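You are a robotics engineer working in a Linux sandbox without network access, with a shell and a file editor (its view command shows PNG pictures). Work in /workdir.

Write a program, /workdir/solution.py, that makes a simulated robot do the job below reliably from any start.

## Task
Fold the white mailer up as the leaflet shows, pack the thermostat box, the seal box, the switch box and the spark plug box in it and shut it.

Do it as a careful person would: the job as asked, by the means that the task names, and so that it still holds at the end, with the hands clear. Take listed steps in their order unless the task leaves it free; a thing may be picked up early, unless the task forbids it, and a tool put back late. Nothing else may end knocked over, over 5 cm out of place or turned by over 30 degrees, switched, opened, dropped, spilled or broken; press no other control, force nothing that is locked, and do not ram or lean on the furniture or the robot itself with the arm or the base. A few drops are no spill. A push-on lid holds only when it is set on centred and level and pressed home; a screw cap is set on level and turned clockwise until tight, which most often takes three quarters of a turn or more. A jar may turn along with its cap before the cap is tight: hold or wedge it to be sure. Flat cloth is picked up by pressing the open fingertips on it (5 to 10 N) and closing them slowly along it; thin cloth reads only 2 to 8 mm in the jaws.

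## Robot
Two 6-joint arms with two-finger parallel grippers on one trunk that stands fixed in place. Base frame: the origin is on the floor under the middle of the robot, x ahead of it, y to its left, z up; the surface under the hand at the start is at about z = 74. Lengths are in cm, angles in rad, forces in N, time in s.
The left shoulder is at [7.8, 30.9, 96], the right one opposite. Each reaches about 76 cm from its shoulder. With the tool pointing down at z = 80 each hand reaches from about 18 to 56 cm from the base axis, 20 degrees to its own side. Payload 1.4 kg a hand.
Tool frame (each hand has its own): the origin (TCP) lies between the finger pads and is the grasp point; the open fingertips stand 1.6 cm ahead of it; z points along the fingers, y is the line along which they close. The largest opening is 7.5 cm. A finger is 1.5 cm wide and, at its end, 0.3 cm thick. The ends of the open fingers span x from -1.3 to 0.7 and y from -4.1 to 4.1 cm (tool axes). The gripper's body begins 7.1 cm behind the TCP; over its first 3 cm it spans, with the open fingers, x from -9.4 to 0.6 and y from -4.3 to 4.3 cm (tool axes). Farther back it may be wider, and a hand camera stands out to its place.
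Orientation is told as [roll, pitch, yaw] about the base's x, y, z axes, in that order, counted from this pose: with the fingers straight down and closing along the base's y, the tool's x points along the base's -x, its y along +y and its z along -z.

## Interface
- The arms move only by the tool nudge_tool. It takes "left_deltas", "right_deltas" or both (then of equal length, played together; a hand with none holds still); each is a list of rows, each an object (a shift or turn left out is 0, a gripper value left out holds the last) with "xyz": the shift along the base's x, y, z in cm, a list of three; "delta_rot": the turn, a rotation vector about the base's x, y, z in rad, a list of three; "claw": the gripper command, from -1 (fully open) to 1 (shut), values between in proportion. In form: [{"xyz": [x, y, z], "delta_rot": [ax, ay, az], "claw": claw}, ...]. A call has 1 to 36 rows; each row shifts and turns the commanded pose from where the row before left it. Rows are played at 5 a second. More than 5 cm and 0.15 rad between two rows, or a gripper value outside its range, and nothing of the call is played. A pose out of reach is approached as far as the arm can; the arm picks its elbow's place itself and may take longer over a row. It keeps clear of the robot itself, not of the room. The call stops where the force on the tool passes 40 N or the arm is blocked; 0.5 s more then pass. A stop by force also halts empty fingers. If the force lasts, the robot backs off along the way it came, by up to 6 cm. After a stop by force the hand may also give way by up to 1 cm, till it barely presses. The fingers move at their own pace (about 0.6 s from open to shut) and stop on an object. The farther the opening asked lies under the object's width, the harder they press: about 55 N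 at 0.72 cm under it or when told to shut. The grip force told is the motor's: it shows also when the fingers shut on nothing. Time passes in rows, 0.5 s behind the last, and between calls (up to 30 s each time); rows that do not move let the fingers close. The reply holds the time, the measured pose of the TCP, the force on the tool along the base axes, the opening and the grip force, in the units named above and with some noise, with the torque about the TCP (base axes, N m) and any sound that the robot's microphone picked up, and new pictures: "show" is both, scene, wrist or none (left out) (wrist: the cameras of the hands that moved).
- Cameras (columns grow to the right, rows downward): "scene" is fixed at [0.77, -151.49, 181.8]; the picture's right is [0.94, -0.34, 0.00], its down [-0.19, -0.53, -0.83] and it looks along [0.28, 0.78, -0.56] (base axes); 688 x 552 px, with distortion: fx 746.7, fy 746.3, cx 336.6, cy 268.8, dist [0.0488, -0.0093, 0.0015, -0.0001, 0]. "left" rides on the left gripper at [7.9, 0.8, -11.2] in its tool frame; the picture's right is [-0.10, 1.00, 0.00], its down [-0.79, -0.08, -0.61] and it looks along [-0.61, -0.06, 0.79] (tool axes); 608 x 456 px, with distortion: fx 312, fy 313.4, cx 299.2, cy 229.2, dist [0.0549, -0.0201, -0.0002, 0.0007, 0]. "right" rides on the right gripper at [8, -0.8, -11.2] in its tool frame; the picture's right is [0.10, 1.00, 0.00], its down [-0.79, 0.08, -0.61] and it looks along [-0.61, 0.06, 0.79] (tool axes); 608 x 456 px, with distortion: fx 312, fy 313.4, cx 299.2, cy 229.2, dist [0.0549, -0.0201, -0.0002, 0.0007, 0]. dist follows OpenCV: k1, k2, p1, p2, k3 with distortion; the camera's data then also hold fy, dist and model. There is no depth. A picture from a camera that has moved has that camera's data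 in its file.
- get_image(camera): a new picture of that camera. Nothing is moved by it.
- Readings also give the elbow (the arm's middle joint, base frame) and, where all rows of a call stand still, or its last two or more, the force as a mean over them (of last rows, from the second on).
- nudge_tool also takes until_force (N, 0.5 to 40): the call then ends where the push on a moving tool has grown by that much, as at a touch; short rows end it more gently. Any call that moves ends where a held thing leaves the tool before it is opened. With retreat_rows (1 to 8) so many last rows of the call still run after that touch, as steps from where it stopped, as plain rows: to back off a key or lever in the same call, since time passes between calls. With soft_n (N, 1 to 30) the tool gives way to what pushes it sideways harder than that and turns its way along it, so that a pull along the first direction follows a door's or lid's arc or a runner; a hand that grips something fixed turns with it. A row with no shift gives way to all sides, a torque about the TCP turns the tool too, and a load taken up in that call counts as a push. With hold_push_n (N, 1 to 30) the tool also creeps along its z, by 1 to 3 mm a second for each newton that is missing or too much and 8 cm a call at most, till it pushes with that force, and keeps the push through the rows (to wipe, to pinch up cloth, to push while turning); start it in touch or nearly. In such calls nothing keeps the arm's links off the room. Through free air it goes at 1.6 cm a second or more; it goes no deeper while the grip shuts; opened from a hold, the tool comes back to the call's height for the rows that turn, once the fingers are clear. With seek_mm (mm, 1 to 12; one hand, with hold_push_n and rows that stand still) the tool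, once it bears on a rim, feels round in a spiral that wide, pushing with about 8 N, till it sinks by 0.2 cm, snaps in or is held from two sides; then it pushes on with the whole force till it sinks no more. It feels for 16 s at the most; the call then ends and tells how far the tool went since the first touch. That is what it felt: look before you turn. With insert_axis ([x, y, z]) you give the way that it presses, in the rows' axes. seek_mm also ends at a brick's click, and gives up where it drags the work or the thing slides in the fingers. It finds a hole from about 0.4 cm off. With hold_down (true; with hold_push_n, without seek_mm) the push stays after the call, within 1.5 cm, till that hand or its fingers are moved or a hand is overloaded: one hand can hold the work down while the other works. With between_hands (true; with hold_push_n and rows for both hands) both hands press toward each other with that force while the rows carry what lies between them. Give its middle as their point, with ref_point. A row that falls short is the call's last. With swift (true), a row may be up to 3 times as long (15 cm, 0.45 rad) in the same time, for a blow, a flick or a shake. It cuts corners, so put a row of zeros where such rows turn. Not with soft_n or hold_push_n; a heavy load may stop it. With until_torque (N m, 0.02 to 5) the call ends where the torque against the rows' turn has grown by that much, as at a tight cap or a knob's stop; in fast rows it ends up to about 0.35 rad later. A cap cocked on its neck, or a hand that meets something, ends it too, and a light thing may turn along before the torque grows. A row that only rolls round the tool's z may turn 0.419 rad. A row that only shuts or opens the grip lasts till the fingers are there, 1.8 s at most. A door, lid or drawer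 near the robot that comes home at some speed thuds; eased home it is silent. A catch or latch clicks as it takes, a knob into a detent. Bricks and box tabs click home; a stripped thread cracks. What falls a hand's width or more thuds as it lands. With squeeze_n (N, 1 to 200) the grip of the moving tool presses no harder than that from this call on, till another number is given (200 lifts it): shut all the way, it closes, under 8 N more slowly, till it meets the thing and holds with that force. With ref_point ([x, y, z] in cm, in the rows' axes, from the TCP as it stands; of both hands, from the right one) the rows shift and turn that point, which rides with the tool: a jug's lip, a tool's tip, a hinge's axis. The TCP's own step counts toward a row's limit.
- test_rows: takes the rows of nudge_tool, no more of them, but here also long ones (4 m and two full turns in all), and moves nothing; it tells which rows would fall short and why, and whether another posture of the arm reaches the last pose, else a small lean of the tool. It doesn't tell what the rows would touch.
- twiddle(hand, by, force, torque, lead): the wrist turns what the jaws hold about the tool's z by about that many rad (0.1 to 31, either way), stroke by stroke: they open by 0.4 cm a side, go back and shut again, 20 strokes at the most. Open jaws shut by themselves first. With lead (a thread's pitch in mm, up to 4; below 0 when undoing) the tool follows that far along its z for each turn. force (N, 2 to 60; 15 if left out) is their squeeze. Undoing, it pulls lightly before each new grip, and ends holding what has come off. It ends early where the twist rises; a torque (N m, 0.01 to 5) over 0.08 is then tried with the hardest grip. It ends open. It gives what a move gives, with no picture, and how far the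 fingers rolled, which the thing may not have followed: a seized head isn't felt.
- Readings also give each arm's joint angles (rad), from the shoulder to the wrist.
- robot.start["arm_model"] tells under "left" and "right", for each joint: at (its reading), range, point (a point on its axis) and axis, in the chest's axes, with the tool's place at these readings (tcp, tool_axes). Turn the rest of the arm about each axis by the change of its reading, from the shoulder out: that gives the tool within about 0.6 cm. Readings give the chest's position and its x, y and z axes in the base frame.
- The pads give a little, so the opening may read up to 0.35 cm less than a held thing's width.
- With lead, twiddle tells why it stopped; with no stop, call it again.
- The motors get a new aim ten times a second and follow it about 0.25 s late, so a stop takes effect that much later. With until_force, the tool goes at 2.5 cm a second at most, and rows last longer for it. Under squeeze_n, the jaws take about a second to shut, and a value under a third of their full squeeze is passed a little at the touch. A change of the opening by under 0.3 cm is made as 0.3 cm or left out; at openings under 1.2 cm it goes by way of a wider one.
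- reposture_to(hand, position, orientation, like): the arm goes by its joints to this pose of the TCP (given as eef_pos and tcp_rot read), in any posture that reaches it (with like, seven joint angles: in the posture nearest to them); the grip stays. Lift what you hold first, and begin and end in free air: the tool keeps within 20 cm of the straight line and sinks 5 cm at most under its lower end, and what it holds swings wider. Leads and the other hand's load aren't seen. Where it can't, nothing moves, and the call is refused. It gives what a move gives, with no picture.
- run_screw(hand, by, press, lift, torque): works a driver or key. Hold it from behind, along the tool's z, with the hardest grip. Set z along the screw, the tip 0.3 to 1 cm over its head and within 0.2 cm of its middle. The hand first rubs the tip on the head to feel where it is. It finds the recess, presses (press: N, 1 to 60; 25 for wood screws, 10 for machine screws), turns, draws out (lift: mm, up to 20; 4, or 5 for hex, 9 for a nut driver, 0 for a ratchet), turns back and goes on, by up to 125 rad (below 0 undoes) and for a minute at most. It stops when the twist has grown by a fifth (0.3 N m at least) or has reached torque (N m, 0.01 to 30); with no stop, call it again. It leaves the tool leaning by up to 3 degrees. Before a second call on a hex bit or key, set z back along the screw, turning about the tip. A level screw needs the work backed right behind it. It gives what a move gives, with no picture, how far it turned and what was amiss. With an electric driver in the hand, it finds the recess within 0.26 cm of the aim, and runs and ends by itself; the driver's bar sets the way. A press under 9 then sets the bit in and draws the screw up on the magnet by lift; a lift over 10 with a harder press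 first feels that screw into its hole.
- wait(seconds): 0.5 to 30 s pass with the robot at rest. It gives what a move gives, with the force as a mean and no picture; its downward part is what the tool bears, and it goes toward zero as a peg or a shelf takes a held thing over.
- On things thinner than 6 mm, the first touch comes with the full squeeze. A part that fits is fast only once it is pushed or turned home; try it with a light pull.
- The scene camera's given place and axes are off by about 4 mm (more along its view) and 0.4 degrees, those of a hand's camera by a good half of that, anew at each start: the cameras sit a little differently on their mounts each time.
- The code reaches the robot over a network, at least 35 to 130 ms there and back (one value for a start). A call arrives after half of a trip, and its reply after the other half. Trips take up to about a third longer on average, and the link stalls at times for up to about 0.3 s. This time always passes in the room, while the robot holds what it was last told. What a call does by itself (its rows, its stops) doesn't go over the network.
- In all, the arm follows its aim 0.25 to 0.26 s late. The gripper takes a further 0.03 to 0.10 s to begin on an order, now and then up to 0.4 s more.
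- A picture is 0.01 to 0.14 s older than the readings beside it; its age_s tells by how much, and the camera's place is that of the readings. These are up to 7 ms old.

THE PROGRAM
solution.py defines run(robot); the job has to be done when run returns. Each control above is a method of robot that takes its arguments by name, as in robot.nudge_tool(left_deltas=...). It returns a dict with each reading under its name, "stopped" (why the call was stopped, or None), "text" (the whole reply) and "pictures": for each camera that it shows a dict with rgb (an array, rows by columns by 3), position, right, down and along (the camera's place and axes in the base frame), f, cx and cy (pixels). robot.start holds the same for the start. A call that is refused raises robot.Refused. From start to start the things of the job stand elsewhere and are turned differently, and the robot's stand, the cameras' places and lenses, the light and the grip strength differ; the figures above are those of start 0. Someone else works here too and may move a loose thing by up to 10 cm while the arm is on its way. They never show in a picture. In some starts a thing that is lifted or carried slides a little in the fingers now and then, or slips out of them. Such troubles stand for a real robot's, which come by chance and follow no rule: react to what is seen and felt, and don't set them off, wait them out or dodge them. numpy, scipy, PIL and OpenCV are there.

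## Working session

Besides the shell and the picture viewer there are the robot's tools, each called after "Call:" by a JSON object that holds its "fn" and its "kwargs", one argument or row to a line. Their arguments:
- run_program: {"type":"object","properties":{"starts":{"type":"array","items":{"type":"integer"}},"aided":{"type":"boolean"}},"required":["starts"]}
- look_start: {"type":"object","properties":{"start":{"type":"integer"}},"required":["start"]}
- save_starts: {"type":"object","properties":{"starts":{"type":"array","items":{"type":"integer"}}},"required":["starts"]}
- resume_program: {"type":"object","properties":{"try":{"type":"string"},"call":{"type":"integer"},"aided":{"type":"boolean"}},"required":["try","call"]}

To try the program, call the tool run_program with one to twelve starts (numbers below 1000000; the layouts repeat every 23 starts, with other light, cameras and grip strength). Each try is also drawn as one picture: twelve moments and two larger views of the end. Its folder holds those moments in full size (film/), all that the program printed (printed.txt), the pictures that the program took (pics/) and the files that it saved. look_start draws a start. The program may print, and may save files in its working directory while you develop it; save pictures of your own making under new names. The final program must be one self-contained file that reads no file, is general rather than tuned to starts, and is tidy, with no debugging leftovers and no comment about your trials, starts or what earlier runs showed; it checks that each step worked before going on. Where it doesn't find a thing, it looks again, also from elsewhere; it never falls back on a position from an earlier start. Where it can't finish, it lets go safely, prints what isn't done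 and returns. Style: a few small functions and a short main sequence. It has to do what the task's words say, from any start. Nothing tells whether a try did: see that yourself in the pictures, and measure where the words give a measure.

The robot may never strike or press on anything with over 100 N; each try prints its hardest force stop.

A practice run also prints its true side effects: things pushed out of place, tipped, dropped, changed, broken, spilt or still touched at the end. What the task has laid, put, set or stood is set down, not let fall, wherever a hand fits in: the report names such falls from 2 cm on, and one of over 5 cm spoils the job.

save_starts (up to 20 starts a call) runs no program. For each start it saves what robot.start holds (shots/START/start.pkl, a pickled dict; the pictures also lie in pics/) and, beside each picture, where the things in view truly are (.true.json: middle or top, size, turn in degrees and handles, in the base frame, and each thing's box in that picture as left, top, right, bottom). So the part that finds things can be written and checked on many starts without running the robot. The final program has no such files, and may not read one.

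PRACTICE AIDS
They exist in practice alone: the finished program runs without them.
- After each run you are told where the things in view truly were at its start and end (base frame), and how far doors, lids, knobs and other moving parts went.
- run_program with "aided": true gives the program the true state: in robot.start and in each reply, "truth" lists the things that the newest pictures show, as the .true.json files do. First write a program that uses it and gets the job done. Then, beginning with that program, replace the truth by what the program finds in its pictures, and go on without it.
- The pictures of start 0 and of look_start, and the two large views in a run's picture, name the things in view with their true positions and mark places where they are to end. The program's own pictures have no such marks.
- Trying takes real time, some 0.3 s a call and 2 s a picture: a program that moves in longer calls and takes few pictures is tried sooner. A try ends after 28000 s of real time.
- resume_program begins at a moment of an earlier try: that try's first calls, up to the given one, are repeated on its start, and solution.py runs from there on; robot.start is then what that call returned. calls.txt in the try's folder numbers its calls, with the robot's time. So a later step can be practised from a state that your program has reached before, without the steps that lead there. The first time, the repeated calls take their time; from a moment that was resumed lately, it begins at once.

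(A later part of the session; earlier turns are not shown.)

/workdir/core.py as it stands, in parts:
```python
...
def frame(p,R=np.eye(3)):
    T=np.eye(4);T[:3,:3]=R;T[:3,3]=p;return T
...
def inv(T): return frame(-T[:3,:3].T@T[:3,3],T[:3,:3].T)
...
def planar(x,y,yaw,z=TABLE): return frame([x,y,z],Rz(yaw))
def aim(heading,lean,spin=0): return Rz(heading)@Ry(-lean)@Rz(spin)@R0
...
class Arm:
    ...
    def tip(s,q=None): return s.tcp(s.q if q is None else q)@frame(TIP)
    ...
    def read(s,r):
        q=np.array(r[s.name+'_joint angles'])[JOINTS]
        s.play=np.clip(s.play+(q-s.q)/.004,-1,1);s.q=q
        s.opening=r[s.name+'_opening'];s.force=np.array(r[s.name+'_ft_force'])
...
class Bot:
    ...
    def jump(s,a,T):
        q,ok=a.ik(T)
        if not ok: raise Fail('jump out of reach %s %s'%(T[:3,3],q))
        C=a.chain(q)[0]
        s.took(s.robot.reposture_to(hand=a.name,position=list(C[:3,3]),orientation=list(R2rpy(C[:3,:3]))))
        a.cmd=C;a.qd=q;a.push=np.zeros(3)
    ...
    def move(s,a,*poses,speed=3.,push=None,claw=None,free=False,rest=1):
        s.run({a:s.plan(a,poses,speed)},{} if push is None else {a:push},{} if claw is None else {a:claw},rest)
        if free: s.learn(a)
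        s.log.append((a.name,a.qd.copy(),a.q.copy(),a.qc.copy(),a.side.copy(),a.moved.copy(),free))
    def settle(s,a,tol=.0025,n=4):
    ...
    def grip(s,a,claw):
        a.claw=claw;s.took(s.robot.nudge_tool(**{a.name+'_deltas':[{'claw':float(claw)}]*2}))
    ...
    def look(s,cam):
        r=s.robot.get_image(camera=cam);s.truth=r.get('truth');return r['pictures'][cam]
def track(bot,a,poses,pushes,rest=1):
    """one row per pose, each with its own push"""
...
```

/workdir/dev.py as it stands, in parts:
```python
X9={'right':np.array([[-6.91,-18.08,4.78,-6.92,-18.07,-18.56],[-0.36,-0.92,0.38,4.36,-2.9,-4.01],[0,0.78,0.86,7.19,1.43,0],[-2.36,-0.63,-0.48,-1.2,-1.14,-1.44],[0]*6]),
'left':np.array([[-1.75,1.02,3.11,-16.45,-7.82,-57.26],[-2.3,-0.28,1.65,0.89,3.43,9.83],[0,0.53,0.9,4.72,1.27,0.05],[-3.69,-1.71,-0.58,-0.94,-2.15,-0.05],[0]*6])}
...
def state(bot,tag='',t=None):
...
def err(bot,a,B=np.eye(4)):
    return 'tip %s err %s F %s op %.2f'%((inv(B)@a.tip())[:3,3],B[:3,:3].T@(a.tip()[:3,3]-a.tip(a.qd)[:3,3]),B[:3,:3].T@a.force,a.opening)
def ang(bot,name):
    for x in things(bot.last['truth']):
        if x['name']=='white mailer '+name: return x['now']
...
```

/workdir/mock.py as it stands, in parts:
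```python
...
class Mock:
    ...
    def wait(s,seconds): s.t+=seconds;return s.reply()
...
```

Call:
{"fn": "run_program", "kwargs": {
  "starts": [9],
  "aided": true
}}

```text
start 9: the program ran to its end; ended at 120 s after 61 calls; force stops 0; side effects: parcel is still touched; picture: runs/018_start9/film.png
truly, at the start (base frame, cm): white mailer middle [39.4, -4.5, 74.1], turned -91.0 degrees; thermostat box middle [35.1, 28.5, 75.3], turned 165.0 degrees; white mailer inside top [39.8, -4.5, 74.3], turned -91.0 degrees; seal box middle [52.8, 32.2, 74.9], turned -61.0 degrees; switch box middle [40.7, -30.8, 75.3], turned 60.0 degrees; spark plug box middle [45.7, -41.7, 75.1], turned 151.0 degrees; white mailer right front ear middle [31.3, -15.0, 74.1], turned to -0.0 degrees (shut 90.0, open 0.0); white mailer front wall middle [31.4, -4.3, 74.1], turned to 0.0 degrees (shut 90.0, open 0.0); white mailer right outer wall middle [39.2, -16.2, 74.1], turned to -0.0 degrees (shut 90.0, open 0.0); white mailer right wall top middle [39.1, -19.4, 74.1], turned to -0.0 degrees (shut 90.0, open 0.0); white mailer right inner wall middle [39.0, -22.6, 74.1], turned to -0.0 degrees (shut 90.0, open 0.0); white mailer right back ear middle [47.1, -15.4, 74.1], turned to 0.0 degrees (shut 90.0, open 0.0); white mailer back wall middle [47.5, -4.7, 74.1], turned to -0.0 degrees (shut 90.0, open 0.0); white mailer left front ear middle [31.8, 6.5, 74.1], turned to -0.0 degrees (shut 90.0, open 0.0); white mailer left outer wall middle [39.7, 7.3, 74.1], turned to -0.0 degrees (shut 90.0, open 0.0); white mailer left wall top middle [39.8, 10.5, 74.1], turned to -0.0 degrees (shut 90.0, open 0.0)
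truly, at the end (base frame, cm): white mailer middle [40.0, -4.2, 74.1], turned -94.0 degrees; thermostat box middle [35.1, 28.5, 75.3], turned 165.0 degrees; white mailer inside top [40.4, -4.3, 74.3], turned -94.0 degrees; seal box middle [52.8, 32.2, 74.9], turned -61.0 degrees; switch box middle [40.7, -30.8, 75.3], turned 60.0 degrees; spark plug box middle [45.7, -41.7, 75.1], turned 151.0 degrees; white mailer right outer wall middle [39.2, -16.0, 74.2], turned to 0.8 degrees (shut 90.0, open 0.0); white mailer right wall top middle [39.0, -19.2, 74.2], turned to 0.0 degrees (shut 90.0, open 0.0); white mailer right back ear middle [47.2, -15.5, 74.2], turned to 1.1 degrees (shut 90.0, open 0.0); white mailer right front ear middle [31.4, -14.5, 74.2], turned to 0.1 degrees (shut 90.0, open 0.0); white mailer back wall middle [48.0, -4.7, 74.2], turned to 0.0 degrees (shut 90.0, open 0.0); white mailer right inner wall middle [38.9, -22.3, 74.3], turned to 0.0 degrees (shut 90.0, open 0.0); white mailer left front ear middle [32.7, 7.0, 74.2], turned to -0.0 degrees (shut 90.0, open 0.0); white mailer front wall middle [32.0, -3.8, 74.2], turned to 0.7 degrees (shut 90.0, open 0.0); white mailer left outer wall middle [40.7, 7.5, 74.2], turned to 0.1 degrees (shut 90.0, open 0.0); white mailer right lid wing middle [55.3, -15.0, 74.2], turned to 0.9 degrees (shut 90.0, open 0.0)
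truly, parts that move: white mailer right front ear turns from 90 (shut) to 0 (open) degrees: -0 at the start, -0 to 0.1 on the way, 0.1 at the end; white mailer front wall turns from 90 (shut) to 0 (open) degrees: 0 at the start, 0 to 10.9 on the way, 0.7 at the end; white mailer right outer wall turns from 90 (shut) to 0 (open) degrees: -0 at the start, -0 to 0.9 on the way, 0.8 at the end; white mailer right wall top turns from 90 (shut) to 0 (open) degrees: -0 at the start, -0 to -0 on the way, 0 at the end; white mailer right inner wall turns from 90 (shut) to 0 (open) degrees: -0 at the start, -0 to -0 on the way, 0 at the end; white mailer right back ear turns from 90 (shut) to 0 (open) degrees: 0 at the start, 0 to 1.1 on the way, 1.1 at the end; white mailer back wall turns from 90 (shut) to 0 (open) degrees: -0 at the start, -0 to -0 on the way, 0 at the end; white mailer left front ear turns from 90 (shut) to 0 (open) degrees: -0 at the start, -0 to -0 on the way, -0 at the end
.5, -4.4, 74.1] yaw -91.0 tilt 0 F=1
15 pad [-6.17 -9.36  1.64] F [ 0.81 -0.79 -1.9 ] t=25 [39.5, -4.4, 74.1] yaw -91.0 tilt 0 F=1
rel            t=27 [39.5, -4.4, 74.1] yaw -91.0 tilt 0 F=1
up             t=27 [39.5, -4.4, 74.1] yaw -91.0 tilt 0 F=1
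pad [ -6.6  -11.87   0.  ] F [0.8  0.21 5.5 ]
pad [ -6.48 -11.31   0.01] F [-3.52 -4.66  3.2 ]
pad [ -6.49 -10.72  -0.01] F [-2.91 -5.35  1.8 ]
ready          t=38 [39.5, -4.4, 74.1] yaw -92.0 tilt 0 F=1
5 pad [ -6.7  -10.46   0.15] F [-0.14 -3.6  -2.3 ] t=40 [39.7, -4.4, 74.1] yaw -92.0 tilt 0 F=2
10 pad [ -6.74 -10.28   0.45] F [-0.73 -4.21 -3.7 ] t=40 [39.8, -4.3, 74.2] yaw -93.0 tilt 0 F=6
15 pad [ -6.79 -10.23   0.74] F [-1.24 -3.42 -5.3 ] t=42 [39.8, -4.3, 74.2] yaw -93.0 tilt 0 F=8
20 pad [ -6.91 -10.15   1.06] F [-0.83 -4.02 -4.3 ] t=42 [39.8, -4.3, 74.2] yaw -93.0 tilt 0 F=11
30 pad [-5.68 -7.88  3.29] F [-0.4  -0.21 -2.  ] t=44 [39.9, -4.3, 74.1] yaw -94.0 tilt 0 Rbe=1
rel            t=46 [39.9, -4.3, 74.1] yaw -94.0 tilt 0 Rbe=1
up             t=46 [39.9, -4.3, 74.1] yaw -94.0 tilt 0 Rbe=1
pad [ -6.59 -11.87   0.04] F [-0.47 -1.51  5.3 ]
pad [ -6.35 -10.66   0.02] F [-2.25 -2.94  1.3 ]
pad [ -6.3  -10.6    0.02] F [-3.25 -2.86  1.5 ]
ready          t=57 [39.9, -4.3, 74.1] yaw -94.0 tilt 0 Rbe=1
5 pad [ -6.09 -10.26   0.53] F [ 0.51 -0.79 -2.2 ] t=58 [39.9, -4.3, 74.1] yaw -94.0 tilt 0 Rbe=1
10 pad [-6.   -9.9   1.17] F [ 0.41 -0.49 -1.7 ] t=59 [39.9, -4.3, 74.1] yaw -94.0 tilt 0 Rbe=1
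15 pad [-6.01 -9.89  1.64] F [-1.19 -0.32 -1.6 ] t=60 [39.9, -4.3, 74.1] yaw -94.0 tilt 0 Rbe=1
rel            t=62 [39.9, -4.3, 74.1] yaw -94.0 tilt 0 Rbe=1
up             t=62 [39.9, -4.3, 74.1] yaw -94.0 tilt 0 Rbe=1
pad [ -6.7  -11.96  -0.06] F [-0.19 -0.7   4.1 ]
pad [ -6.28 -10.32  -0.06] F [-2.54 -3.34  1.4 ]
pad [ -6.25 -10.1   -0.03] F [-3.3  -5.76  2.1 ]
ready          t=72 [40.0, -4.3, 74.1] yaw -94.0 tilt 0 Rbe=1
5 pad [ -6.28 -10.08   0.22] F [ 0.85 -3.09 -2.8 ] t=73 [40.0, -4.3, 74.1] yaw -94.0 tilt 0 F=3 Rbe=1
10 pad [-6.37 -9.92  0.6 ] F [ 0.12 -1.2  -3.4 ] t=74 [40.0, -4.3, 74.1] yaw -94.0 tilt 0 Rbe=1
15 pad [-5.86 -8.45  1.62] F [ 0.62 -1.09 -2.9 ] t=75 [40.0, -4.3, 74.1] yaw -94.0 tilt 0 Rbe=1
rel            t=77 [40.0, -4.3, 74.1] yaw -94.0 tilt 0 Rbe=1
up             t=77 [40.0, -4.3, 74.1] yaw -94.0 tilt 0 Rbe=1
wait           t=78 [40.0, -4.3, 74.1] yaw -94.0 tilt 0 Rbe=1
wait           t=89 [40.0, -4.3, 74.1] yaw -94.0 tilt 0 Rbe=1
wait           t=120 [40.0, -4.2, 74.1] yaw -94.0 tilt 0 Rbe=1
```

```bash
cd /workdir && cat > e7.py <<'EOF'
def run(robot):
    bot=Bot(robot);L,R=bot.L,bot.R
    for a in (L,R): a.x=X9[a.name]
    B=planar(39.4,-4.5,-91)
    def P(x,y,z,h,l,s=0): return B@frame([x,y,z],aim(h,l,s))
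    def V(*v): return B[:3,:3]@v
    off=frame([0,-3.75,0])
    def F(x,y,z,l): return P(x,y,z,0,l,90)@off
    def ft(): return 'pad %s F %s'%((inv(B)@L.tip()@inv(off))[:3,3],B[:3,:3].T@L.force)
    try:
        o=(180,30,-90)
        bot.jump(R,P(6,-7.3,8,*o));bot.grip(R,1)
        bot.move(R,P(6,-7.3,2,*o),free=True)
        bot.move(R,P(6,-7.3,.3,*o),speed=1.5)
        bot.move(R,P(6,-7.3,.3,*o),push=[0,0,-15],rest=3);print(err(bot,R,B))
        Y=-7.4
        bot.jump(L,F(-14.3,Y,8,15))
        for N,lean in ((6,15),(9,15)):
            bot.move(L,F(-14.1,Y,2,lean),free=True);bot.settle(L)
            bot.move(L,F(-14.1,Y,-.1,lean),speed=1.5,push=[0,0,-1]);print(ft())
            z=(inv(B)@L.tip()@inv(off))[2,3]
            bot.move(L,F(-13.2,Y,z,lean),speed=1,push=V(2,0,-1));print(ft())
            bot.move(L,F(-13.2,Y,z,lean),speed=1,push=V(N,0,-1));print(ft())
            bot.look('scene');state(bot,'ready',bot.truth)
            th0=0
            for th in (5,10,15,20,30,40,50,60,75,90):
                ths=np.arange(th0+2.5,th+.1,2.5)*D;th0=th
                r=4.7
                track(bot,L,[F(-8.49-r*np.cos(t),Y,z+r*np.sin(t),lean) for t in ths],[V(N*np.cos(t),0,-N*np.sin(t)) for t in ths],rest=0)
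                state(bot,'%d %s'%(th,ft()))
                a=ang(bot,'left front ear') if 'truth' in bot.last else None
                if a is not None and a<th-20: break
            bot.move(L,F(-14,Y,8,lean),speed=6,push=[0,0,0]);state(bot,'rel')
            bot.look('scene');state(bot,'up',bot.truth)
            if a is not None and a>5: break
        for t in (1,10,30): bot.wait(t);state(bot,'wait')
    except (Fail,robot.Refused) as e: print('FAIL',e)
EOF
./mk e7.py && python3 mock.py 9 | grep -E "MOCK|FAIL|time" | sort | uniq | head
```

```text
time 97.39999999999998 calls 34
```

Call:
{"fn": "run_program", "kwargs": {
  "starts": [9],
  "aided": true
}}

```text
start 9: the program ran to its end; ended at 78 s after 29 calls; force stops 0; side effects: parcel front is still touched; picture: runs/019_start9/film.png
truly, at the start (base frame, cm): white mailer middle [39.4, -4.5, 74.1], turned -91.0 degrees; thermostat box middle [35.1, 28.5, 75.3], turned 165.0 degrees; white mailer inside top [39.8, -4.5, 74.3], turned -91.0 degrees; seal box middle [52.8, 32.2, 74.9], turned -61.0 degrees; switch box middle [40.7, -30.8, 75.3], turned 60.0 degrees; spark plug box middle [45.7, -41.7, 75.1], turned 151.0 degrees; white mailer right front ear middle [31.3, -15.0, 74.1], turned to -0.0 degrees (shut 90.0, open 0.0); white mailer front wall middle [31.4, -4.3, 74.1], turned to 0.0 degrees (shut 90.0, open 0.0); white mailer right outer wall middle [39.2, -16.2, 74.1], turned to -0.0 degrees (shut 90.0, open 0.0); white mailer right wall top middle [39.1, -19.4, 74.1], turned to -0.0 degrees (shut 90.0, open 0.0); white mailer right inner wall middle [39.0, -22.6, 74.1], turned to -0.0 degrees (shut 90.0, open 0.0); white mailer right back ear middle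 [47.1, -15.4, 74.1], turned to 0.0 degrees (shut 90.0, open 0.0); white mailer back wall middle [47.5, -4.7, 74.1], turned to -0.0 degrees (shut 90.0, open 0.0); white mailer left front ear middle [31.8, 6.5, 74.1], turned to -0.0 degrees (shut 90.0, open 0.0); white mailer left outer wall middle [39.7, 7.3, 74.1], turned to -0.0 degrees (shut 90.0, open 0.0); white mailer left wall top middle [39.8, 10.5, 74.1], turned to -0.0 degrees (shut 90.0, open 0.0)
truly, at the end (base frame, cm): white mailer middle [39.5, -4.5, 74.2], turned -91.0 degrees; thermostat box middle [35.1, 28.5, 75.3], turned 165.0 degrees; white mailer inside top [39.9, -4.5, 74.3], turned -91.0 degrees; seal box middle [52.8, 32.2, 74.9], turned -61.0 degrees; switch box middle [40.7, -30.8, 75.3], turned 60.0 degrees; spark plug box middle [45.7, -41.7, 75.1], turned 151.0 degrees; white mailer right front ear middle [31.3, -15.0, 74.2], turned to 0.0 degrees (shut 90.0, open 0.0); white mailer front wall middle [31.4, -4.3, 74.1], turned to -0.0 degrees (shut 90.0, open 0.0); white mailer right outer wall middle [39.2, -16.2, 74.2], turned to 0.0 degrees (shut 90.0, open 0.0); white mailer left front ear middle [31.8, 6.4, 74.9], turned to 18.7 degrees (shut 90.0, open 0.0); white mailer right wall top middle [39.1, -19.4, 74.2], turned to -0.0 degrees (shut 90.0, open 0.0); white mailer left outer wall middle [39.7, 7.3, 74.2], turned to -0.0 degrees (shut 90.0, open 0.0); white mailer right inner wall middle [39.0, -22.6, 74.2], turned to -0.0 degrees (shut 90.0, open 0.0); white mailer left wall top middle [39.8, 10.5, 74.2], turned to 0.0 degrees (shut 90.0, open 0.0); white mailer left inner wall middle [39.9, 13.7, 74.2], turned to 0.0 degrees (shut 90.0, open 0.0); white mailer right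 back ear middle [47.1, -15.4, 74.2], turned to 0.0 degrees (shut 90.0, open 0.0)
truly, parts that move: white mailer right front ear turns from 90 (shut) to 0 (open) degrees: -0 at the start, -0 to -0 on the way, 0 at the end; white mailer front wall turns from 90 (shut) to 0 (open) degrees: 0 at the start, 0 to 0 on the way, -0 at the end; white mailer right outer wall turns from 90 (shut) to 0 (open) degrees: -0 at the start, -0 to -0 on the way, 0 at the end; white mailer right wall top turns from 90 (shut) to 0 (open) degrees: -0 at the start, -0 to -0 on the way, -0 at the end; white mailer right inner wall turns from 90 (shut) to 0 (open) degrees: -0 at the start, -0 to -0 on the way, -0 at the end; white mailer right back ear turns from 90 (shut) to 0 (open) degrees: 0 at the start, 0 to 0 on the way, 0 at the end; white mailer back wall turns from 90 (shut) to 0 (open) degrees: -0 at the start, -0 to -0 on the way, -0 at the end; white mailer left front ear turns from 90 (shut) to 0 (open) degrees: -0 at the start, -0 to 43.9 on the way, 18.7 at the end
tip [ 6.34 -7.78  0.36] err [ 0.37 -0.47  0.03] F [ 1.42 -0.98 19.1 ] op 0.00
pad [-14.23  -7.73  -0.17] F [-0.09 -0.5   5.3 ]
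pad [-13.57  -7.64  -0.19] F [-3.44 -3.26  3.5 ]
pad [-13.14  -7.52  -0.15] F [-6.77 -1.82  3.  ]
ready          t=22 [39.5, -4.5, 74.2] yaw -91.0 tilt 0 
5 pad [-13.12  -7.5   -0.07] F [-6.18 -1.11 -2.2 ] t=24 [39.5, -4.5, 74.2] yaw -91.0 tilt 0 
10 pad [-13.13  -7.51   0.27] F [-5.39 -0.39 -2.  ] t=24 [39.5, -4.5, 74.2] yaw -91.0 tilt 0 Lfe=5
15 pad [-13.04  -7.5    0.64] F [-4.9  -0.09 -2.4 ] t=26 [39.5, -4.5, 74.2] yaw -91.0 tilt 0 Lfe=10
20 pad [-13.07  -7.54   0.84] F [-5.99 -0.7  -3.  ] t=26 [39.5, -4.5, 74.2] yaw -91.0 tilt 0 Lfe=12
30 pad [-12.72  -7.5    1.7 ] F [-4.    0.23 -2.5 ] t=28 [39.5, -4.5, 74.2] yaw -91.0 tilt 0 Lfe=23
40 pad [-12.51  -7.49   2.23] F [-3.88 -1.07 -0.6 ] t=29 [39.5, -4.5, 74.2] yaw -91.0 tilt 0 Lfe=30
50 pad [-12.26  -7.52   2.64] F [-5.49 -0.4  -0.5 ] t=31 [39.5, -4.5, 74.2] yaw -91.0 tilt 0 Lfe=36
60 pad [-12.02  -7.54   2.9 ] F [-4.69 -0.88  1.6 ] t=32 [39.5, -4.5, 74.2] yaw -91.0 tilt 0 Lfe=40
75 pad [-11.8   -7.54   3.17] F [-5.66 -2.3   3.  ] t=34 [39.5, -4.5, 74.2] yaw -91.0 tilt 0 Lfe=44
rel            t=36 [39.5, -4.5, 74.2] yaw -91.0 tilt 0 Lfe=19
up             t=36 [39.5, -4.5, 74.2] yaw -91.0 tilt 0 Lfe=19
wait           t=37 [39.5, -4.5, 74.2] yaw -91.0 tilt 0 Lfe=19
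wait           t=48 [39.5, -4.5, 74.2] yaw -91.0 tilt 0 Lfe=19
wait           t=78 [39.5, -4.5, 74.2] yaw -91.0 tilt 0 Lfe=19
```

```bash
cd /workdir && cat > e8.py <<'EOF'
def run(robot):
    bot=Bot(robot);L,R=bot.L,bot.R
    for a in (L,R): a.x=X9[a.name]
    B=planar(39.4,-4.5,-91)
    def P(x,y,z,h,l,s=0): return B@frame([x,y,z],aim(h,l,s))
    def V(*v): return B[:3,:3]@v
    off=frame([0,-3.75,0])
    def F(x,y,z,l): return P(x,y,z,0,l,90)@off
    def ft(): return 'pad %s F %s'%((inv(B)@L.tip()@inv(off))[:3,3],B[:3,:3].T@L.force)
    try:
        o=(180,30,-90)
        bot.jump(R,P(7.5,-7.3,8,*o));bot.grip(R,1)
        bot.move(R,P(7.5,-7.3,2,*o),free=True)
        bot.move(R,P(7.5,-7.3,.3,*o),speed=1.5)
        bot.move(R,P(7.5,-7.3,.3,*o),push=[0,0,-15],rest=3);print(err(bot,R,B))
        Y=-7.4
        bot.jump(L,F(-14.3,Y,8,15))
        N,lean=6,15
        bot.move(L,F(-14.1,Y,2,lean),free=True);bot.settle(L)
        bot.move(L,F(-14.1,Y,-.1,lean),speed=1.5,push=[0,0,-1]);print(ft())
        z=(inv(B)@L.tip()@inv(off))[2,3]
        bot.move(L,F(-13.2,Y,z,lean),speed=1,push=V(2,0,-1));print(ft())
        bot.move(L,F(-13.2,Y,z,lean),speed=1,push=V(N,0,-1));print(ft())
        bot.look('scene');state(bot,'ready',bot.truth)
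        r=4.7
        ths=np.arange(4,60.1,4)*D
        track(bot,L,[F(-8.49-r*np.cos(t),Y,z+r*np.sin(t),lean) for t in ths],[V(N*np.cos(t/2),0,-N*np.sin(t/2)) for t in ths],rest=2)
        state(bot,ft())
        bot.move(L,F(-12.5,Y,6,lean),speed=6,push=[0,0,0]);state(bot,'rel')
        off=np.eye(4);bot.grip(L,1)
        bot.move(L,F(-15,Y,6,lean),F(-14.5,Y,1.5,lean),speed=6);state(bot,'rel')
        for th in (50,70,90,110,130,150,165):
            r=4
            bot.move(L,*[F(-8.49-r*np.cos(t*D)-.4*np.sin(t*D),Y,r*np.sin(t*D)-.4*np.cos(t*D),lean) for t in np.arange(20,th+1,10)],speed=5,rest=3);state(bot,'push %d %s'%(th,ft()))
            bot.move(L,*[F(-8.49-r*np.cos(t*D)-.4*np.sin(t*D),Y,r*np.sin(t*D)-.4*np.cos(t*D),lean) for t in np.arange(th,39,-10)],F(-14.5,Y,1.5,lean),speed=6);state(bot,'rel')
        bot.look('scene');state(bot,'up',bot.truth)
        for t in (1,30): bot.wait(t);state(bot,'wait')
    except (Fail,robot.Refused) as e: print('FAIL',e)
EOF
./mk e8.py && python3 mock.py 9 | grep -E "MOCK|FAIL|time" | sort | uniq | head
```

```text
time 103.8 calls 26
```

Call:
{"fn": "run_program", "kwargs": {
  "starts": [9],
  "aided": true
}}

```text
start 9: the program ran to its end; ended at 110 s after 36 calls; force stops 0; side effects: parcel front is still touched; picture: runs/020_start9/film.png
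truly, at the start (base frame, cm): white mailer middle [39.4, -4.5, 74.1], turned -91.0 degrees; thermostat box middle [35.1, 28.5, 75.3], turned 165.0 degrees; white mailer inside top [39.8, -4.5, 74.3], turned -91.0 degrees; seal box middle [52.8, 32.2, 74.9], turned -61.0 degrees; switch box middle [40.7, -30.8, 75.3], turned 60.0 degrees; spark plug box middle [45.7, -41.7, 75.1], turned 151.0 degrees; white mailer right front ear middle [31.3, -15.0, 74.1], turned to -0.0 degrees (shut 90.0, open 0.0); white mailer front wall middle [31.4, -4.3, 74.1], turned to 0.0 degrees (shut 90.0, open 0.0); white mailer right outer wall middle [39.2, -16.2, 74.1], turned to -0.0 degrees (shut 90.0, open 0.0); white mailer right wall top middle [39.1, -19.4, 74.1], turned to -0.0 degrees (shut 90.0, open 0.0); white mailer right inner wall middle [39.0, -22.6, 74.1], turned to -0.0 degrees (shut 90.0, open 0.0); white mailer right back ear middle [47.1, -15.4, 74.1], turned to 0.0 degrees (shut 90.0, open 0.0); white mailer back wall middle [47.5, -4.7, 74.1], turned to -0.0 degrees (shut 90.0, open 0.0); white mailer left front ear middle [31.8, 6.5, 74.1], turned to -0.0 degrees (shut 90.0, open 0.0); white mailer left outer wall middle [39.7, 7.3, 74.1], turned to -0.0 degrees (shut 90.0, open 0.0); white mailer left wall top middle [39.8, 10.5, 74.1], turned to -0.0 degrees (shut 90.0, open 0.0)
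truly, at the end (base frame, cm): white mailer middle [39.5, -4.4, 74.2], turned -91.0 degrees; thermostat box middle [35.1, 28.5, 75.3], turned 165.0 degrees; white mailer inside top [39.9, -4.5, 74.3], turned -91.0 degrees; seal box middle [52.8, 32.2, 74.9], turned -61.0 degrees; switch box middle [40.7, -30.8, 75.3], turned 60.0 degrees; spark plug box middle [45.7, -41.7, 75.1], turned 151.0 degrees; white mailer right front ear middle [31.3, -15.0, 74.2], turned to 0.0 degrees (shut 90.0, open 0.0); white mailer left front ear middle [31.8, 4.5, 76.4], turned to 83.3 degrees (shut 90.0, open 0.0); white mailer left wall top middle [39.8, 10.5, 74.2], turned to -0.0 degrees (shut 90.0, open 0.0); white mailer right outer wall middle [39.2, -16.2, 74.2], turned to 0.0 degrees (shut 90.0, open 0.0); white mailer front wall middle [31.4, -4.3, 74.2], turned to -0.0 degrees (shut 90.0, open 0.0); white mailer left outer wall middle [39.7, 7.3, 74.2], turned to -0.0 degrees (shut 90.0, open 0.0); white mailer left inner wall middle [39.9, 13.7, 74.2], turned to -0.0 degrees (shut 90.0, open 0.0); white mailer right wall top middle [39.1, -19.4, 74.2], turned to -0.0 degrees (shut 90.0, open 0.0); white mailer right inner wall middle [39.0, -22.6, 74.2], turned to -0.0 degrees (shut 90.0, open 0.0); white mailer right back ear middle [47.1, -15.4, 74.2], turned to 0.0 degrees (shut 90.0, open 0.0)
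truly, parts that move: white mailer right front ear turns from 90 (shut) to 0 (open) degrees: -0 at the start, -0 to -0 on the way, 0 at the end; white mailer front wall turns from 90 (shut) to 0 (open) degrees: 0 at the start, 0 to 0 on the way, -0 at the end; white mailer right outer wall turns from 90 (shut) to 0 (open) degrees: -0 at the start, -0 to -0 on the way, 0 at the end; white mailer right wall top turns from 90 (shut) to 0 (open) degrees: -0 at the start, -0 to -0 on the way, -0 at the end; white mailer right inner wall turns from 90 (shut) to 0 (open) degrees: -0 at the start, -0 to -0 on the way, -0 at the end; white mailer right back ear turns from 90 (shut) to 0 (open) degrees: 0 at the start, 0 to 0 on the way, 0 at the end; white mailer back wall turns from 90 (shut) to 0 (open) degrees: -0 at the start, -0 to -0 on the way, -0 at the end; white mailer left front ear turns from 90 (shut) to 0 (open) degrees: -0 at the start, -0 to 152.2 on the way, 83.3 at the end
tip [ 7.85 -7.83  0.37] err [ 0.38 -0.52  0.05] F [ 1.31 -0.38 18.9 ] op 0.00
pad [-14.23  -7.73  -0.17] F [-0.09 -0.5   5.3 ]
pad [-13.52  -7.6   -0.14] F [-3.45 -3.16  2.9 ]
pad [-13.07  -7.5   -0.14] F [-7.65 -2.83  2.9 ]
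ready          t=22 [39.5, -4.5, 74.2] yaw -91.0 tilt 0 
pad [-10.54  -7.5    4.06] F [-5.07 -1.79  4.5 ] t=27 [39.5, -4.5, 74.2] yaw -91.0 tilt 0 Lfe=64
rel            t=28 [39.5, -4.5, 74.2] yaw -91.0 tilt 0 Lfe=29
rel            t=32 [39.5, -4.5, 74.2] yaw -91.0 tilt 0 Lfe=29
push 50 pad [-11.95  -7.11   2.69] F [-0.5  -0.21 -1.6 ] t=34 [39.5, -4.5, 74.2] yaw -91.0 tilt 0 Lfe=47
rel            t=36 [39.5, -4.5, 74.2] yaw -91.0 tilt 0 Lfe=30
push 70 pad [-10.82  -7.14   3.36] F [-0.81  0.39 -3.2 ] t=39 [39.5, -4.5, 74.2] yaw -91.0 tilt 0 Lfe=64
rel            t=41 [39.5, -4.5, 74.2] yaw -91.0 tilt 0 Lfe=32
push 90 pad [-9.58 -7.21  3.75] F [-3.35 -2.66 -0.6 ] t=44 [39.5, -4.5, 74.2] yaw -91.0 tilt 0 Lfe=80
rel            t=47 [39.5, -4.5, 74.2] yaw -91.0 tilt 0 Lfe=40
push 110 pad [-8.21 -7.21  3.74] F [-4.47 -1.88  0.9 ] t=50 [39.5, -4.5, 74.2] yaw -91.0 tilt 0 Lfe=99
rel            t=54 [39.5, -4.5, 74.2] yaw -91.0 tilt 0 Lfe=50
push 130 pad [-6.83 -7.21  3.23] F [-2.54 -3.24  1.4 ] t=57 [39.5, -4.5, 74.2] yaw -91.0 tilt 0 Lfe=121
rel            t=61 [39.5, -4.5, 74.2] yaw -91.0 tilt 0 Lfe=63
push 150 pad [-5.66 -7.16  2.37] F [-2.75 -2.65  1.4 ] t=65 [39.5, -4.5, 74.2] yaw -91.0 tilt 0 Lfe=143
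rel            t=69 [39.5, -4.5, 74.2] yaw -91.0 tilt 0 Lfe=75
push 165 pad [-5.33 -7.24  1.87] F [-2.75 -2.75  1.4 ] t=74 [39.5, -4.5, 74.2] yaw -91.0 tilt 0 Lfe=152
rel            t=78 [39.5, -4.5, 74.2] yaw -91.0 tilt 0 Lfe=83
up             t=78 [39.5, -4.5, 74.2] yaw -91.0 tilt 0 Lfe=83
wait           t=79 [39.5, -4.5, 74.2] yaw -91.0 tilt 0 Lfe=83
wait           t=110 [39.5, -4.4, 74.2] yaw -91.0 tilt 0 Lfe=83
```

```bash
cd /workdir && python3 - <<'EOF'
s=open('e8.py').read()
a=s.index("        for th in (50,70");b=s.index("        bot.look('scene');state(bot,'up'")
s=s[:a]+'''        r=4
        def arc(t,o=.4): return F(-8.49-r*np.cos(t*D)-o*np.sin(t*D),Y,r*np.sin(t*D)-o*np.cos(t*D),lean)
        for th,hold in ((110,0),(110,0),(110,5),(110,20),(110,60),(110,120),(140,0),(140,30)):
            bot.move(L,*[arc(t) for t in np.arange(20,th+1,10)],speed=5,rest=1);state(bot,'push %d %s'%(th,ft()))
            t=hold
            while t>0: bot.wait(min(t,30));t-=30
            state(bot,'held %d'%hold)
            bot.move(L,*[arc(t) for t in np.arange(th,39,-10)],F(-14.5,Y,1.5,lean),speed=6);state(bot,'rel')
        for t in (30,30): bot.wait(t);state(bot,'wait')
        for th in (60,40,20):
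            bot.move(L,F(-14.5,Y,7,lean),F(-6,Y,7,lean),arc(110,-.4),speed=8)
            bot.move(L,*[arc(t,-.4) for t in np.arange(110,th-1,-10)],speed=5,rest=1);state(bot,'back %d %s'%(th,ft()))
            bot.move(L,*[arc(t,-.4) for t in np.arange(th,111,10)],F(-6,Y,7,lean),speed=6);state(bot,'rel')
'''+s[b:]
open('e9.py','w').write(s)
EOF
./mk e9.py && python3 mock.py 9 | grep -E "MOCK|FAIL|time" | sort | uniq | head
```

```text
time 432.20000000000005 calls 37
```

Call:
{"fn": "run_program", "kwargs": {
  "starts": [9],
  "aided": true
}}

```text
start 9: the program ran to its end; ended at 445 s after 58 calls; force stops 0; side effects: parcel front is still touched; picture: runs/021_start9/film.png
truly, at the start (base frame, cm): white mailer middle [39.4, -4.5, 74.1], turned -91.0 degrees; thermostat box middle [35.1, 28.5, 75.3], turned 165.0 degrees; white mailer inside top [39.8, -4.5, 74.3], turned -91.0 degrees; seal box middle [52.8, 32.2, 74.9], turned -61.0 degrees; switch box middle [40.7, -30.8, 75.3], turned 60.0 degrees; spark plug box middle [45.7, -41.7, 75.1], turned 151.0 degrees; white mailer right front ear middle [31.3, -15.0, 74.1], turned to -0.0 degrees (shut 90.0, open 0.0); white mailer front wall middle [31.4, -4.3, 74.1], turned to 0.0 degrees (shut 90.0, open 0.0); white mailer right outer wall middle [39.2, -16.2, 74.1], turned to -0.0 degrees (shut 90.0, open 0.0); white mailer right wall top middle [39.1, -19.4, 74.1], turned to -0.0 degrees (shut 90.0, open 0.0); white mailer right inner wall middle [39.0, -22.6, 74.1], turned to -0.0 degrees (shut 90.0, open 0.0); white mailer right back ear middle [47.1, -15.4, 74.1], turned to 0.0 degrees (shut 90.0, open 0.0); white mailer back wall middle [47.5, -4.7, 74.1], turned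 to -0.0 degrees (shut 90.0, open 0.0); white mailer left front ear middle [31.8, 6.5, 74.1], turned to -0.0 degrees (shut 90.0, open 0.0); white mailer left outer wall middle [39.7, 7.3, 74.1], turned to -0.0 degrees (shut 90.0, open 0.0); white mailer left wall top middle [39.8, 10.5, 74.1], turned to -0.0 degrees (shut 90.0, open 0.0)
truly, at the end (base frame, cm): white mailer middle [39.5, -4.4, 74.2], turned -91.0 degrees; thermostat box middle [35.1, 28.5, 75.3], turned 165.0 degrees; white mailer inside top [39.9, -4.4, 74.3], turned -91.0 degrees; seal box middle [52.8, 32.2, 74.9], turned -61.0 degrees; switch box middle [40.7, -30.8, 75.3], turned 60.0 degrees; spark plug box middle [45.7, -41.7, 75.1], turned 151.0 degrees; white mailer right front ear middle [31.3, -15.0, 74.2], turned to 0.0 degrees (shut 90.0, open 0.0); white mailer left front ear middle [31.8, 5.8, 75.8], turned to 47.0 degrees (shut 90.0, open 0.0); white mailer right outer wall middle [39.2, -16.2, 74.2], turned to 0.0 degrees (shut 90.0, open 0.0); white mailer front wall middle [31.4, -4.2, 74.2], turned to -0.0 degrees (shut 90.0, open 0.0); white mailer right wall top middle [39.1, -19.4, 74.2], turned to -0.0 degrees (shut 90.0, open 0.0); white mailer right inner wall middle [39.0, -22.6, 74.2], turned to -0.0 degrees (shut 90.0, open 0.0); white mailer left outer wall middle [39.7, 7.3, 74.2], turned to -0.0 degrees (shut 90.0, open 0.0); white mailer left wall top middle [39.8, 10.6, 74.2], turned to 0.0 degrees (shut 90.0, open 0.0); white mailer right back ear middle [47.1, -15.4, 74.2], turned to 0.0 degrees (shut 90.0, open 0.0); white mailer left inner wall middle [39.9, 13.7, 74.2], turned to 0.0 degrees (shut 90.0, open 0.0)
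truly, parts that move: white mailer right front ear turns from 90 (shut) to 0 (open) degrees: -0 at the start, -0 to -0 on the way, 0 at the end; white mailer front wall turns from 90 (shut) to 0 (open) degrees: 0 at the start, 0 to 0 on the way, -0 at the end; white mailer right outer wall turns from 90 (shut) to 0 (open) degrees: -0 at the start, -0 to -0 on the way, 0 at the end; white mailer right wall top turns from 90 (shut) to 0 (open) degrees: -0 at the start, -0 to -0 on the way, -0 at the end; white mailer right inner wall turns from 90 (shut) to 0 (open) degrees: -0 at the start, -0 to -0 on the way, -0 at the end; white mailer right back ear turns from 90 (shut) to 0 (open) degrees: 0 at the start, 0 to 0 on the way, 0 at the end; white mailer back wall turns from 90 (shut) to 0 (open) degrees: -0 at the start, -0 to -0 on the way, -0 at the end; white mailer left front ear turns from 90 (shut) to 0 (open) degrees: -0 at the start, -0 to 132.9 on the way, 47 at the end
     t=38 [39.5, -4.5, 74.2] yaw -91.0 tilt 0 Lfe=45
push 110 pad [-8.34 -7.14  3.75] F [-3.15 -3.06  0.  ] t=42 [39.5, -4.5, 74.2] yaw -91.0 tilt 0 Lfe=97
held 0         t=42 [39.5, -4.5, 74.2] yaw -91.0 tilt 0 Lfe=97
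rel            t=45 [39.5, -4.5, 74.2] yaw -91.0 tilt 0 Lfe=50
push 110 pad [-8.3  -7.14  3.73] F [-3.77 -1.57  0.3 ] t=48 [39.5, -4.5, 74.2] yaw -91.0 tilt 0 Lfe=98
held 5         t=53 [39.5, -4.5, 74.2] yaw -91.0 tilt 0 Lfe=98
rel            t=56 [39.5, -4.5, 74.2] yaw -91.0 tilt 0 Lfe=57
push 110 pad [-8.34 -7.11  3.77] F [-3.16 -2.26  0.9 ] t=60 [39.5, -4.5, 74.2] yaw -91.0 tilt 0 Lfe=98
held 20        t=80 [39.5, -4.5, 74.2] yaw -91.0 tilt 0 Lfe=99
rel            t=83 [39.5, -4.5, 74.2] yaw -91.0 tilt 0 Lfe=57
push 110 pad [-8.31 -7.16  3.72] F [-2.85 -3.15  0.8 ] t=86 [39.5, -4.5, 74.2] yaw -91.0 tilt 0 Lfe=98
held 60        t=147 [39.5, -4.5, 74.2] yaw -91.0 tilt 0 Lfe=101
rel            t=150 [39.5, -4.5, 74.2] yaw -91.0 tilt 0 Lfe=59
push 110 pad [-8.36 -7.19  3.74] F [-2.86 -2.15  1.  ] t=154 [39.5, -4.5, 74.2] yaw -91.0 tilt 0 Lfe=97
held 120       t=276 [39.5, -4.4, 74.2] yaw -91.0 tilt 0 Lfe=102
rel            t=279 [39.5, -4.4, 74.2] yaw -91.0 tilt 0 Lfe=60
push 140 pad [-6.53 -7.22  2.85] F [-3.68 -1.36  2.  ] t=283 [39.5, -4.4, 74.2] yaw -91.0 tilt 0 Lfe=128
held 0         t=283 [39.5, -4.4, 74.2] yaw -91.0 tilt 0 Lfe=128
rel            t=286 [39.5, -4.4, 74.2] yaw -91.0 tilt 0 Lfe=67
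push 140 pad [-6.34 -7.08  2.94] F [-3.77 -1.97  1.2 ] t=290 [39.5, -4.4, 74.2] yaw -91.0 tilt 0 Lfe=130
held 30        t=321 [39.5, -4.4, 74.2] yaw -91.0 tilt 0 Lfe=133
rel            t=324 [39.5, -4.4, 74.2] yaw -91.0 tilt 0 Lfe=79
wait           t=355 [39.5, -4.4, 74.2] yaw -91.0 tilt 0 Lfe=79
wait           t=385 [39.5, -4.4, 74.2] yaw -91.0 tilt 0 Lfe=79
back 60 pad [-10.03  -7.72   3.54] F [ 1.95  2.73 -1.1 ] t=391 [39.5, -4.4, 74.2] yaw -91.0 tilt 0 Lfe=63
rel            t=393 [39.5, -4.4, 74.2] yaw -91.0 tilt 0 Lfe=63
back 40 pad [-11.21  -7.75   2.68] F [0.3  0.11 1.6 ] t=399 [39.5, -4.4, 74.2] yaw -91.0 tilt 0 Lfe=43
rel            t=402 [39.5, -4.4, 74.2] yaw -91.0 tilt 0 Lfe=63
back 20 pad [-12.02  -7.89   1.58] F [ 0.92 -0.98  1.4 ] t=409 [39.5, -4.4, 74.2] yaw -91.0 tilt 0 Lfe=24
rel            t=412 [39.5, -4.4, 74.2] yaw -91.0 tilt 0 Lfe=47
up             t=412 [39.5, -4.4, 74.2] yaw -91.0 tilt 0 Lfe=47
wait           t=414 [39.5, -4.4, 74.2] yaw -91.0 tilt 0 Lfe=47
wait           t=444 [39.5, -4.4, 74.2] yaw -91.0 tilt 0 Lfe=47
```

```bash
cd /workdir; cut -c1-150 runs/021_start9/printed.txt | sed 's/\[39.*tilt 0//'
```

```text
tip [ 7.82 -7.83  0.33] err [ 0.35 -0.52  0.01] F [ 1.31 -0.38 19.  ] op 0.00
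pad [-14.31  -7.67  -0.18] F [-0.99 -0.72  6.  ]
pad [-13.94  -7.65  -0.18] F [-4.55 -2.78  3.5 ]
pad [-13.1   -7.46  -0.14] F [-7.45 -3.13  3.7 ]
ready          t=23  
pad [-11.24  -7.53   3.61] F [-7.09 -0.42  4.1 ] t=27  Lfe=54
rel            t=28  Lfe=24
rel            t=32  Lfe=24
push 110 pad [-8.86 -7.46  3.54] F [-3.44 -3.36  1.7 ] t=36  Lfe=89
held 0         t=36  Lfe=89
rel            t=38  Lfe=45
push 110 pad [-8.34 -7.14  3.75] F [-3.15 -3.06  0.  ] t=42  Lfe=97
held 0         t=42  Lfe=97
rel            t=45  Lfe=50
push 110 pad [-8.3  -7.14  3.73] F [-3.77 -1.57  0.3 ] t=48  Lfe=98
held 5         t=53  Lfe=98
rel            t=56  Lfe=57
push 110 pad [-8.34 -7.11  3.77] F [-3.16 -2.26  0.9 ] t=60  Lfe=98
held 20        t=80  Lfe=99
rel            t=83  Lfe=57
push 110 pad [-8.31 -7.16  3.72] F [-2.85 -3.15  0.8 ] t=86  Lfe=98
held 60        t=147  Lfe=101
rel            t=150  Lfe=59
push 110 pad [-8.36 -7.19  3.74] F [-2.86 -2.15  1.  ] t=154  Lfe=97
held 120       t=276  Lfe=102
rel            t=279  Lfe=60
push 140 pad [-6.53 -7.22  2.85] F [-3.68 -1.36  2.  ] t=283  Lfe=128
held 0         t=283  Lfe=128
rel            t=286  Lfe=67
push 140 pad [-6.34 -7.08  2.94] F [-3.77 -1.97  1.2 ] t=290  Lfe=130
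held 30        t=321  Lfe=133
rel            t=324  Lfe=79
wait           t=355  Lfe=79
wait           t=385  Lfe=79
back 60 pad [-10.03  -7.72   3.54] F [ 1.95  2.73 -1.1 ] t=391  Lfe=63
rel            t=393  Lfe=63
back 40 pad [-11.21  -7.75   2.68] F [0.3  0.11 1.6 ] t=399  Lfe=43
rel            t=402  Lfe=63
back 20 pad [-12.02  -7.89   1.58] F [ 0.92 -0.98  1.4 ] t=409  Lfe=24
rel            t=412  Lfe=47
up             t=412  Lfe=47
wait           t=414  Lfe=47
wait           t=444  Lfe=47
```

```bash
cd /workdir && for r in 019 020 021; do ls -l --time-style=full-iso runs/${r}_start9 | awk '{print $7,$9}' | tr '\n' ' '; echo; done; ls -l --time-style=full-iso e7.py e8.py e9.py | awk '{print $7,$9}'; ls -l --time-style=full-iso runs/021_start9/pics | awk '{print $7,$9}' | tail -4
```

```text
  00:00:00.000000000 calls.txt 17:58:58.328519045 film 00:00:00.000000000 film.png 17:57:26.299844255 pics 17:58:31.267279413 printed.txt 17:56:30.835486014 solution.py 
  00:00:00.000000000 calls.txt 18:02:52.796528935 film 00:00:00.000000000 film.png 18:01:47.503076452 pics 18:02:26.996662670 printed.txt 17:59:46.950087856 solution.py 
  00:00:00.000000000 calls.txt 18:17:07.532564986 film 00:00:00.000000000 film.png 18:15:42.444684638 pics 18:16:35.965600689 printed.txt 18:04:14.975369152 solution.py 
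17:56:03.892113332 e7.py
17:59:25.315086201 e8.py
18:03:51.955849137 e9.py
00:00:00.000000000 018_scene.json
00:00:00.000000000 018_scene.png
00:00:00.000000000 077_scene.json
00:00:00.000000000 077_scene.png
```

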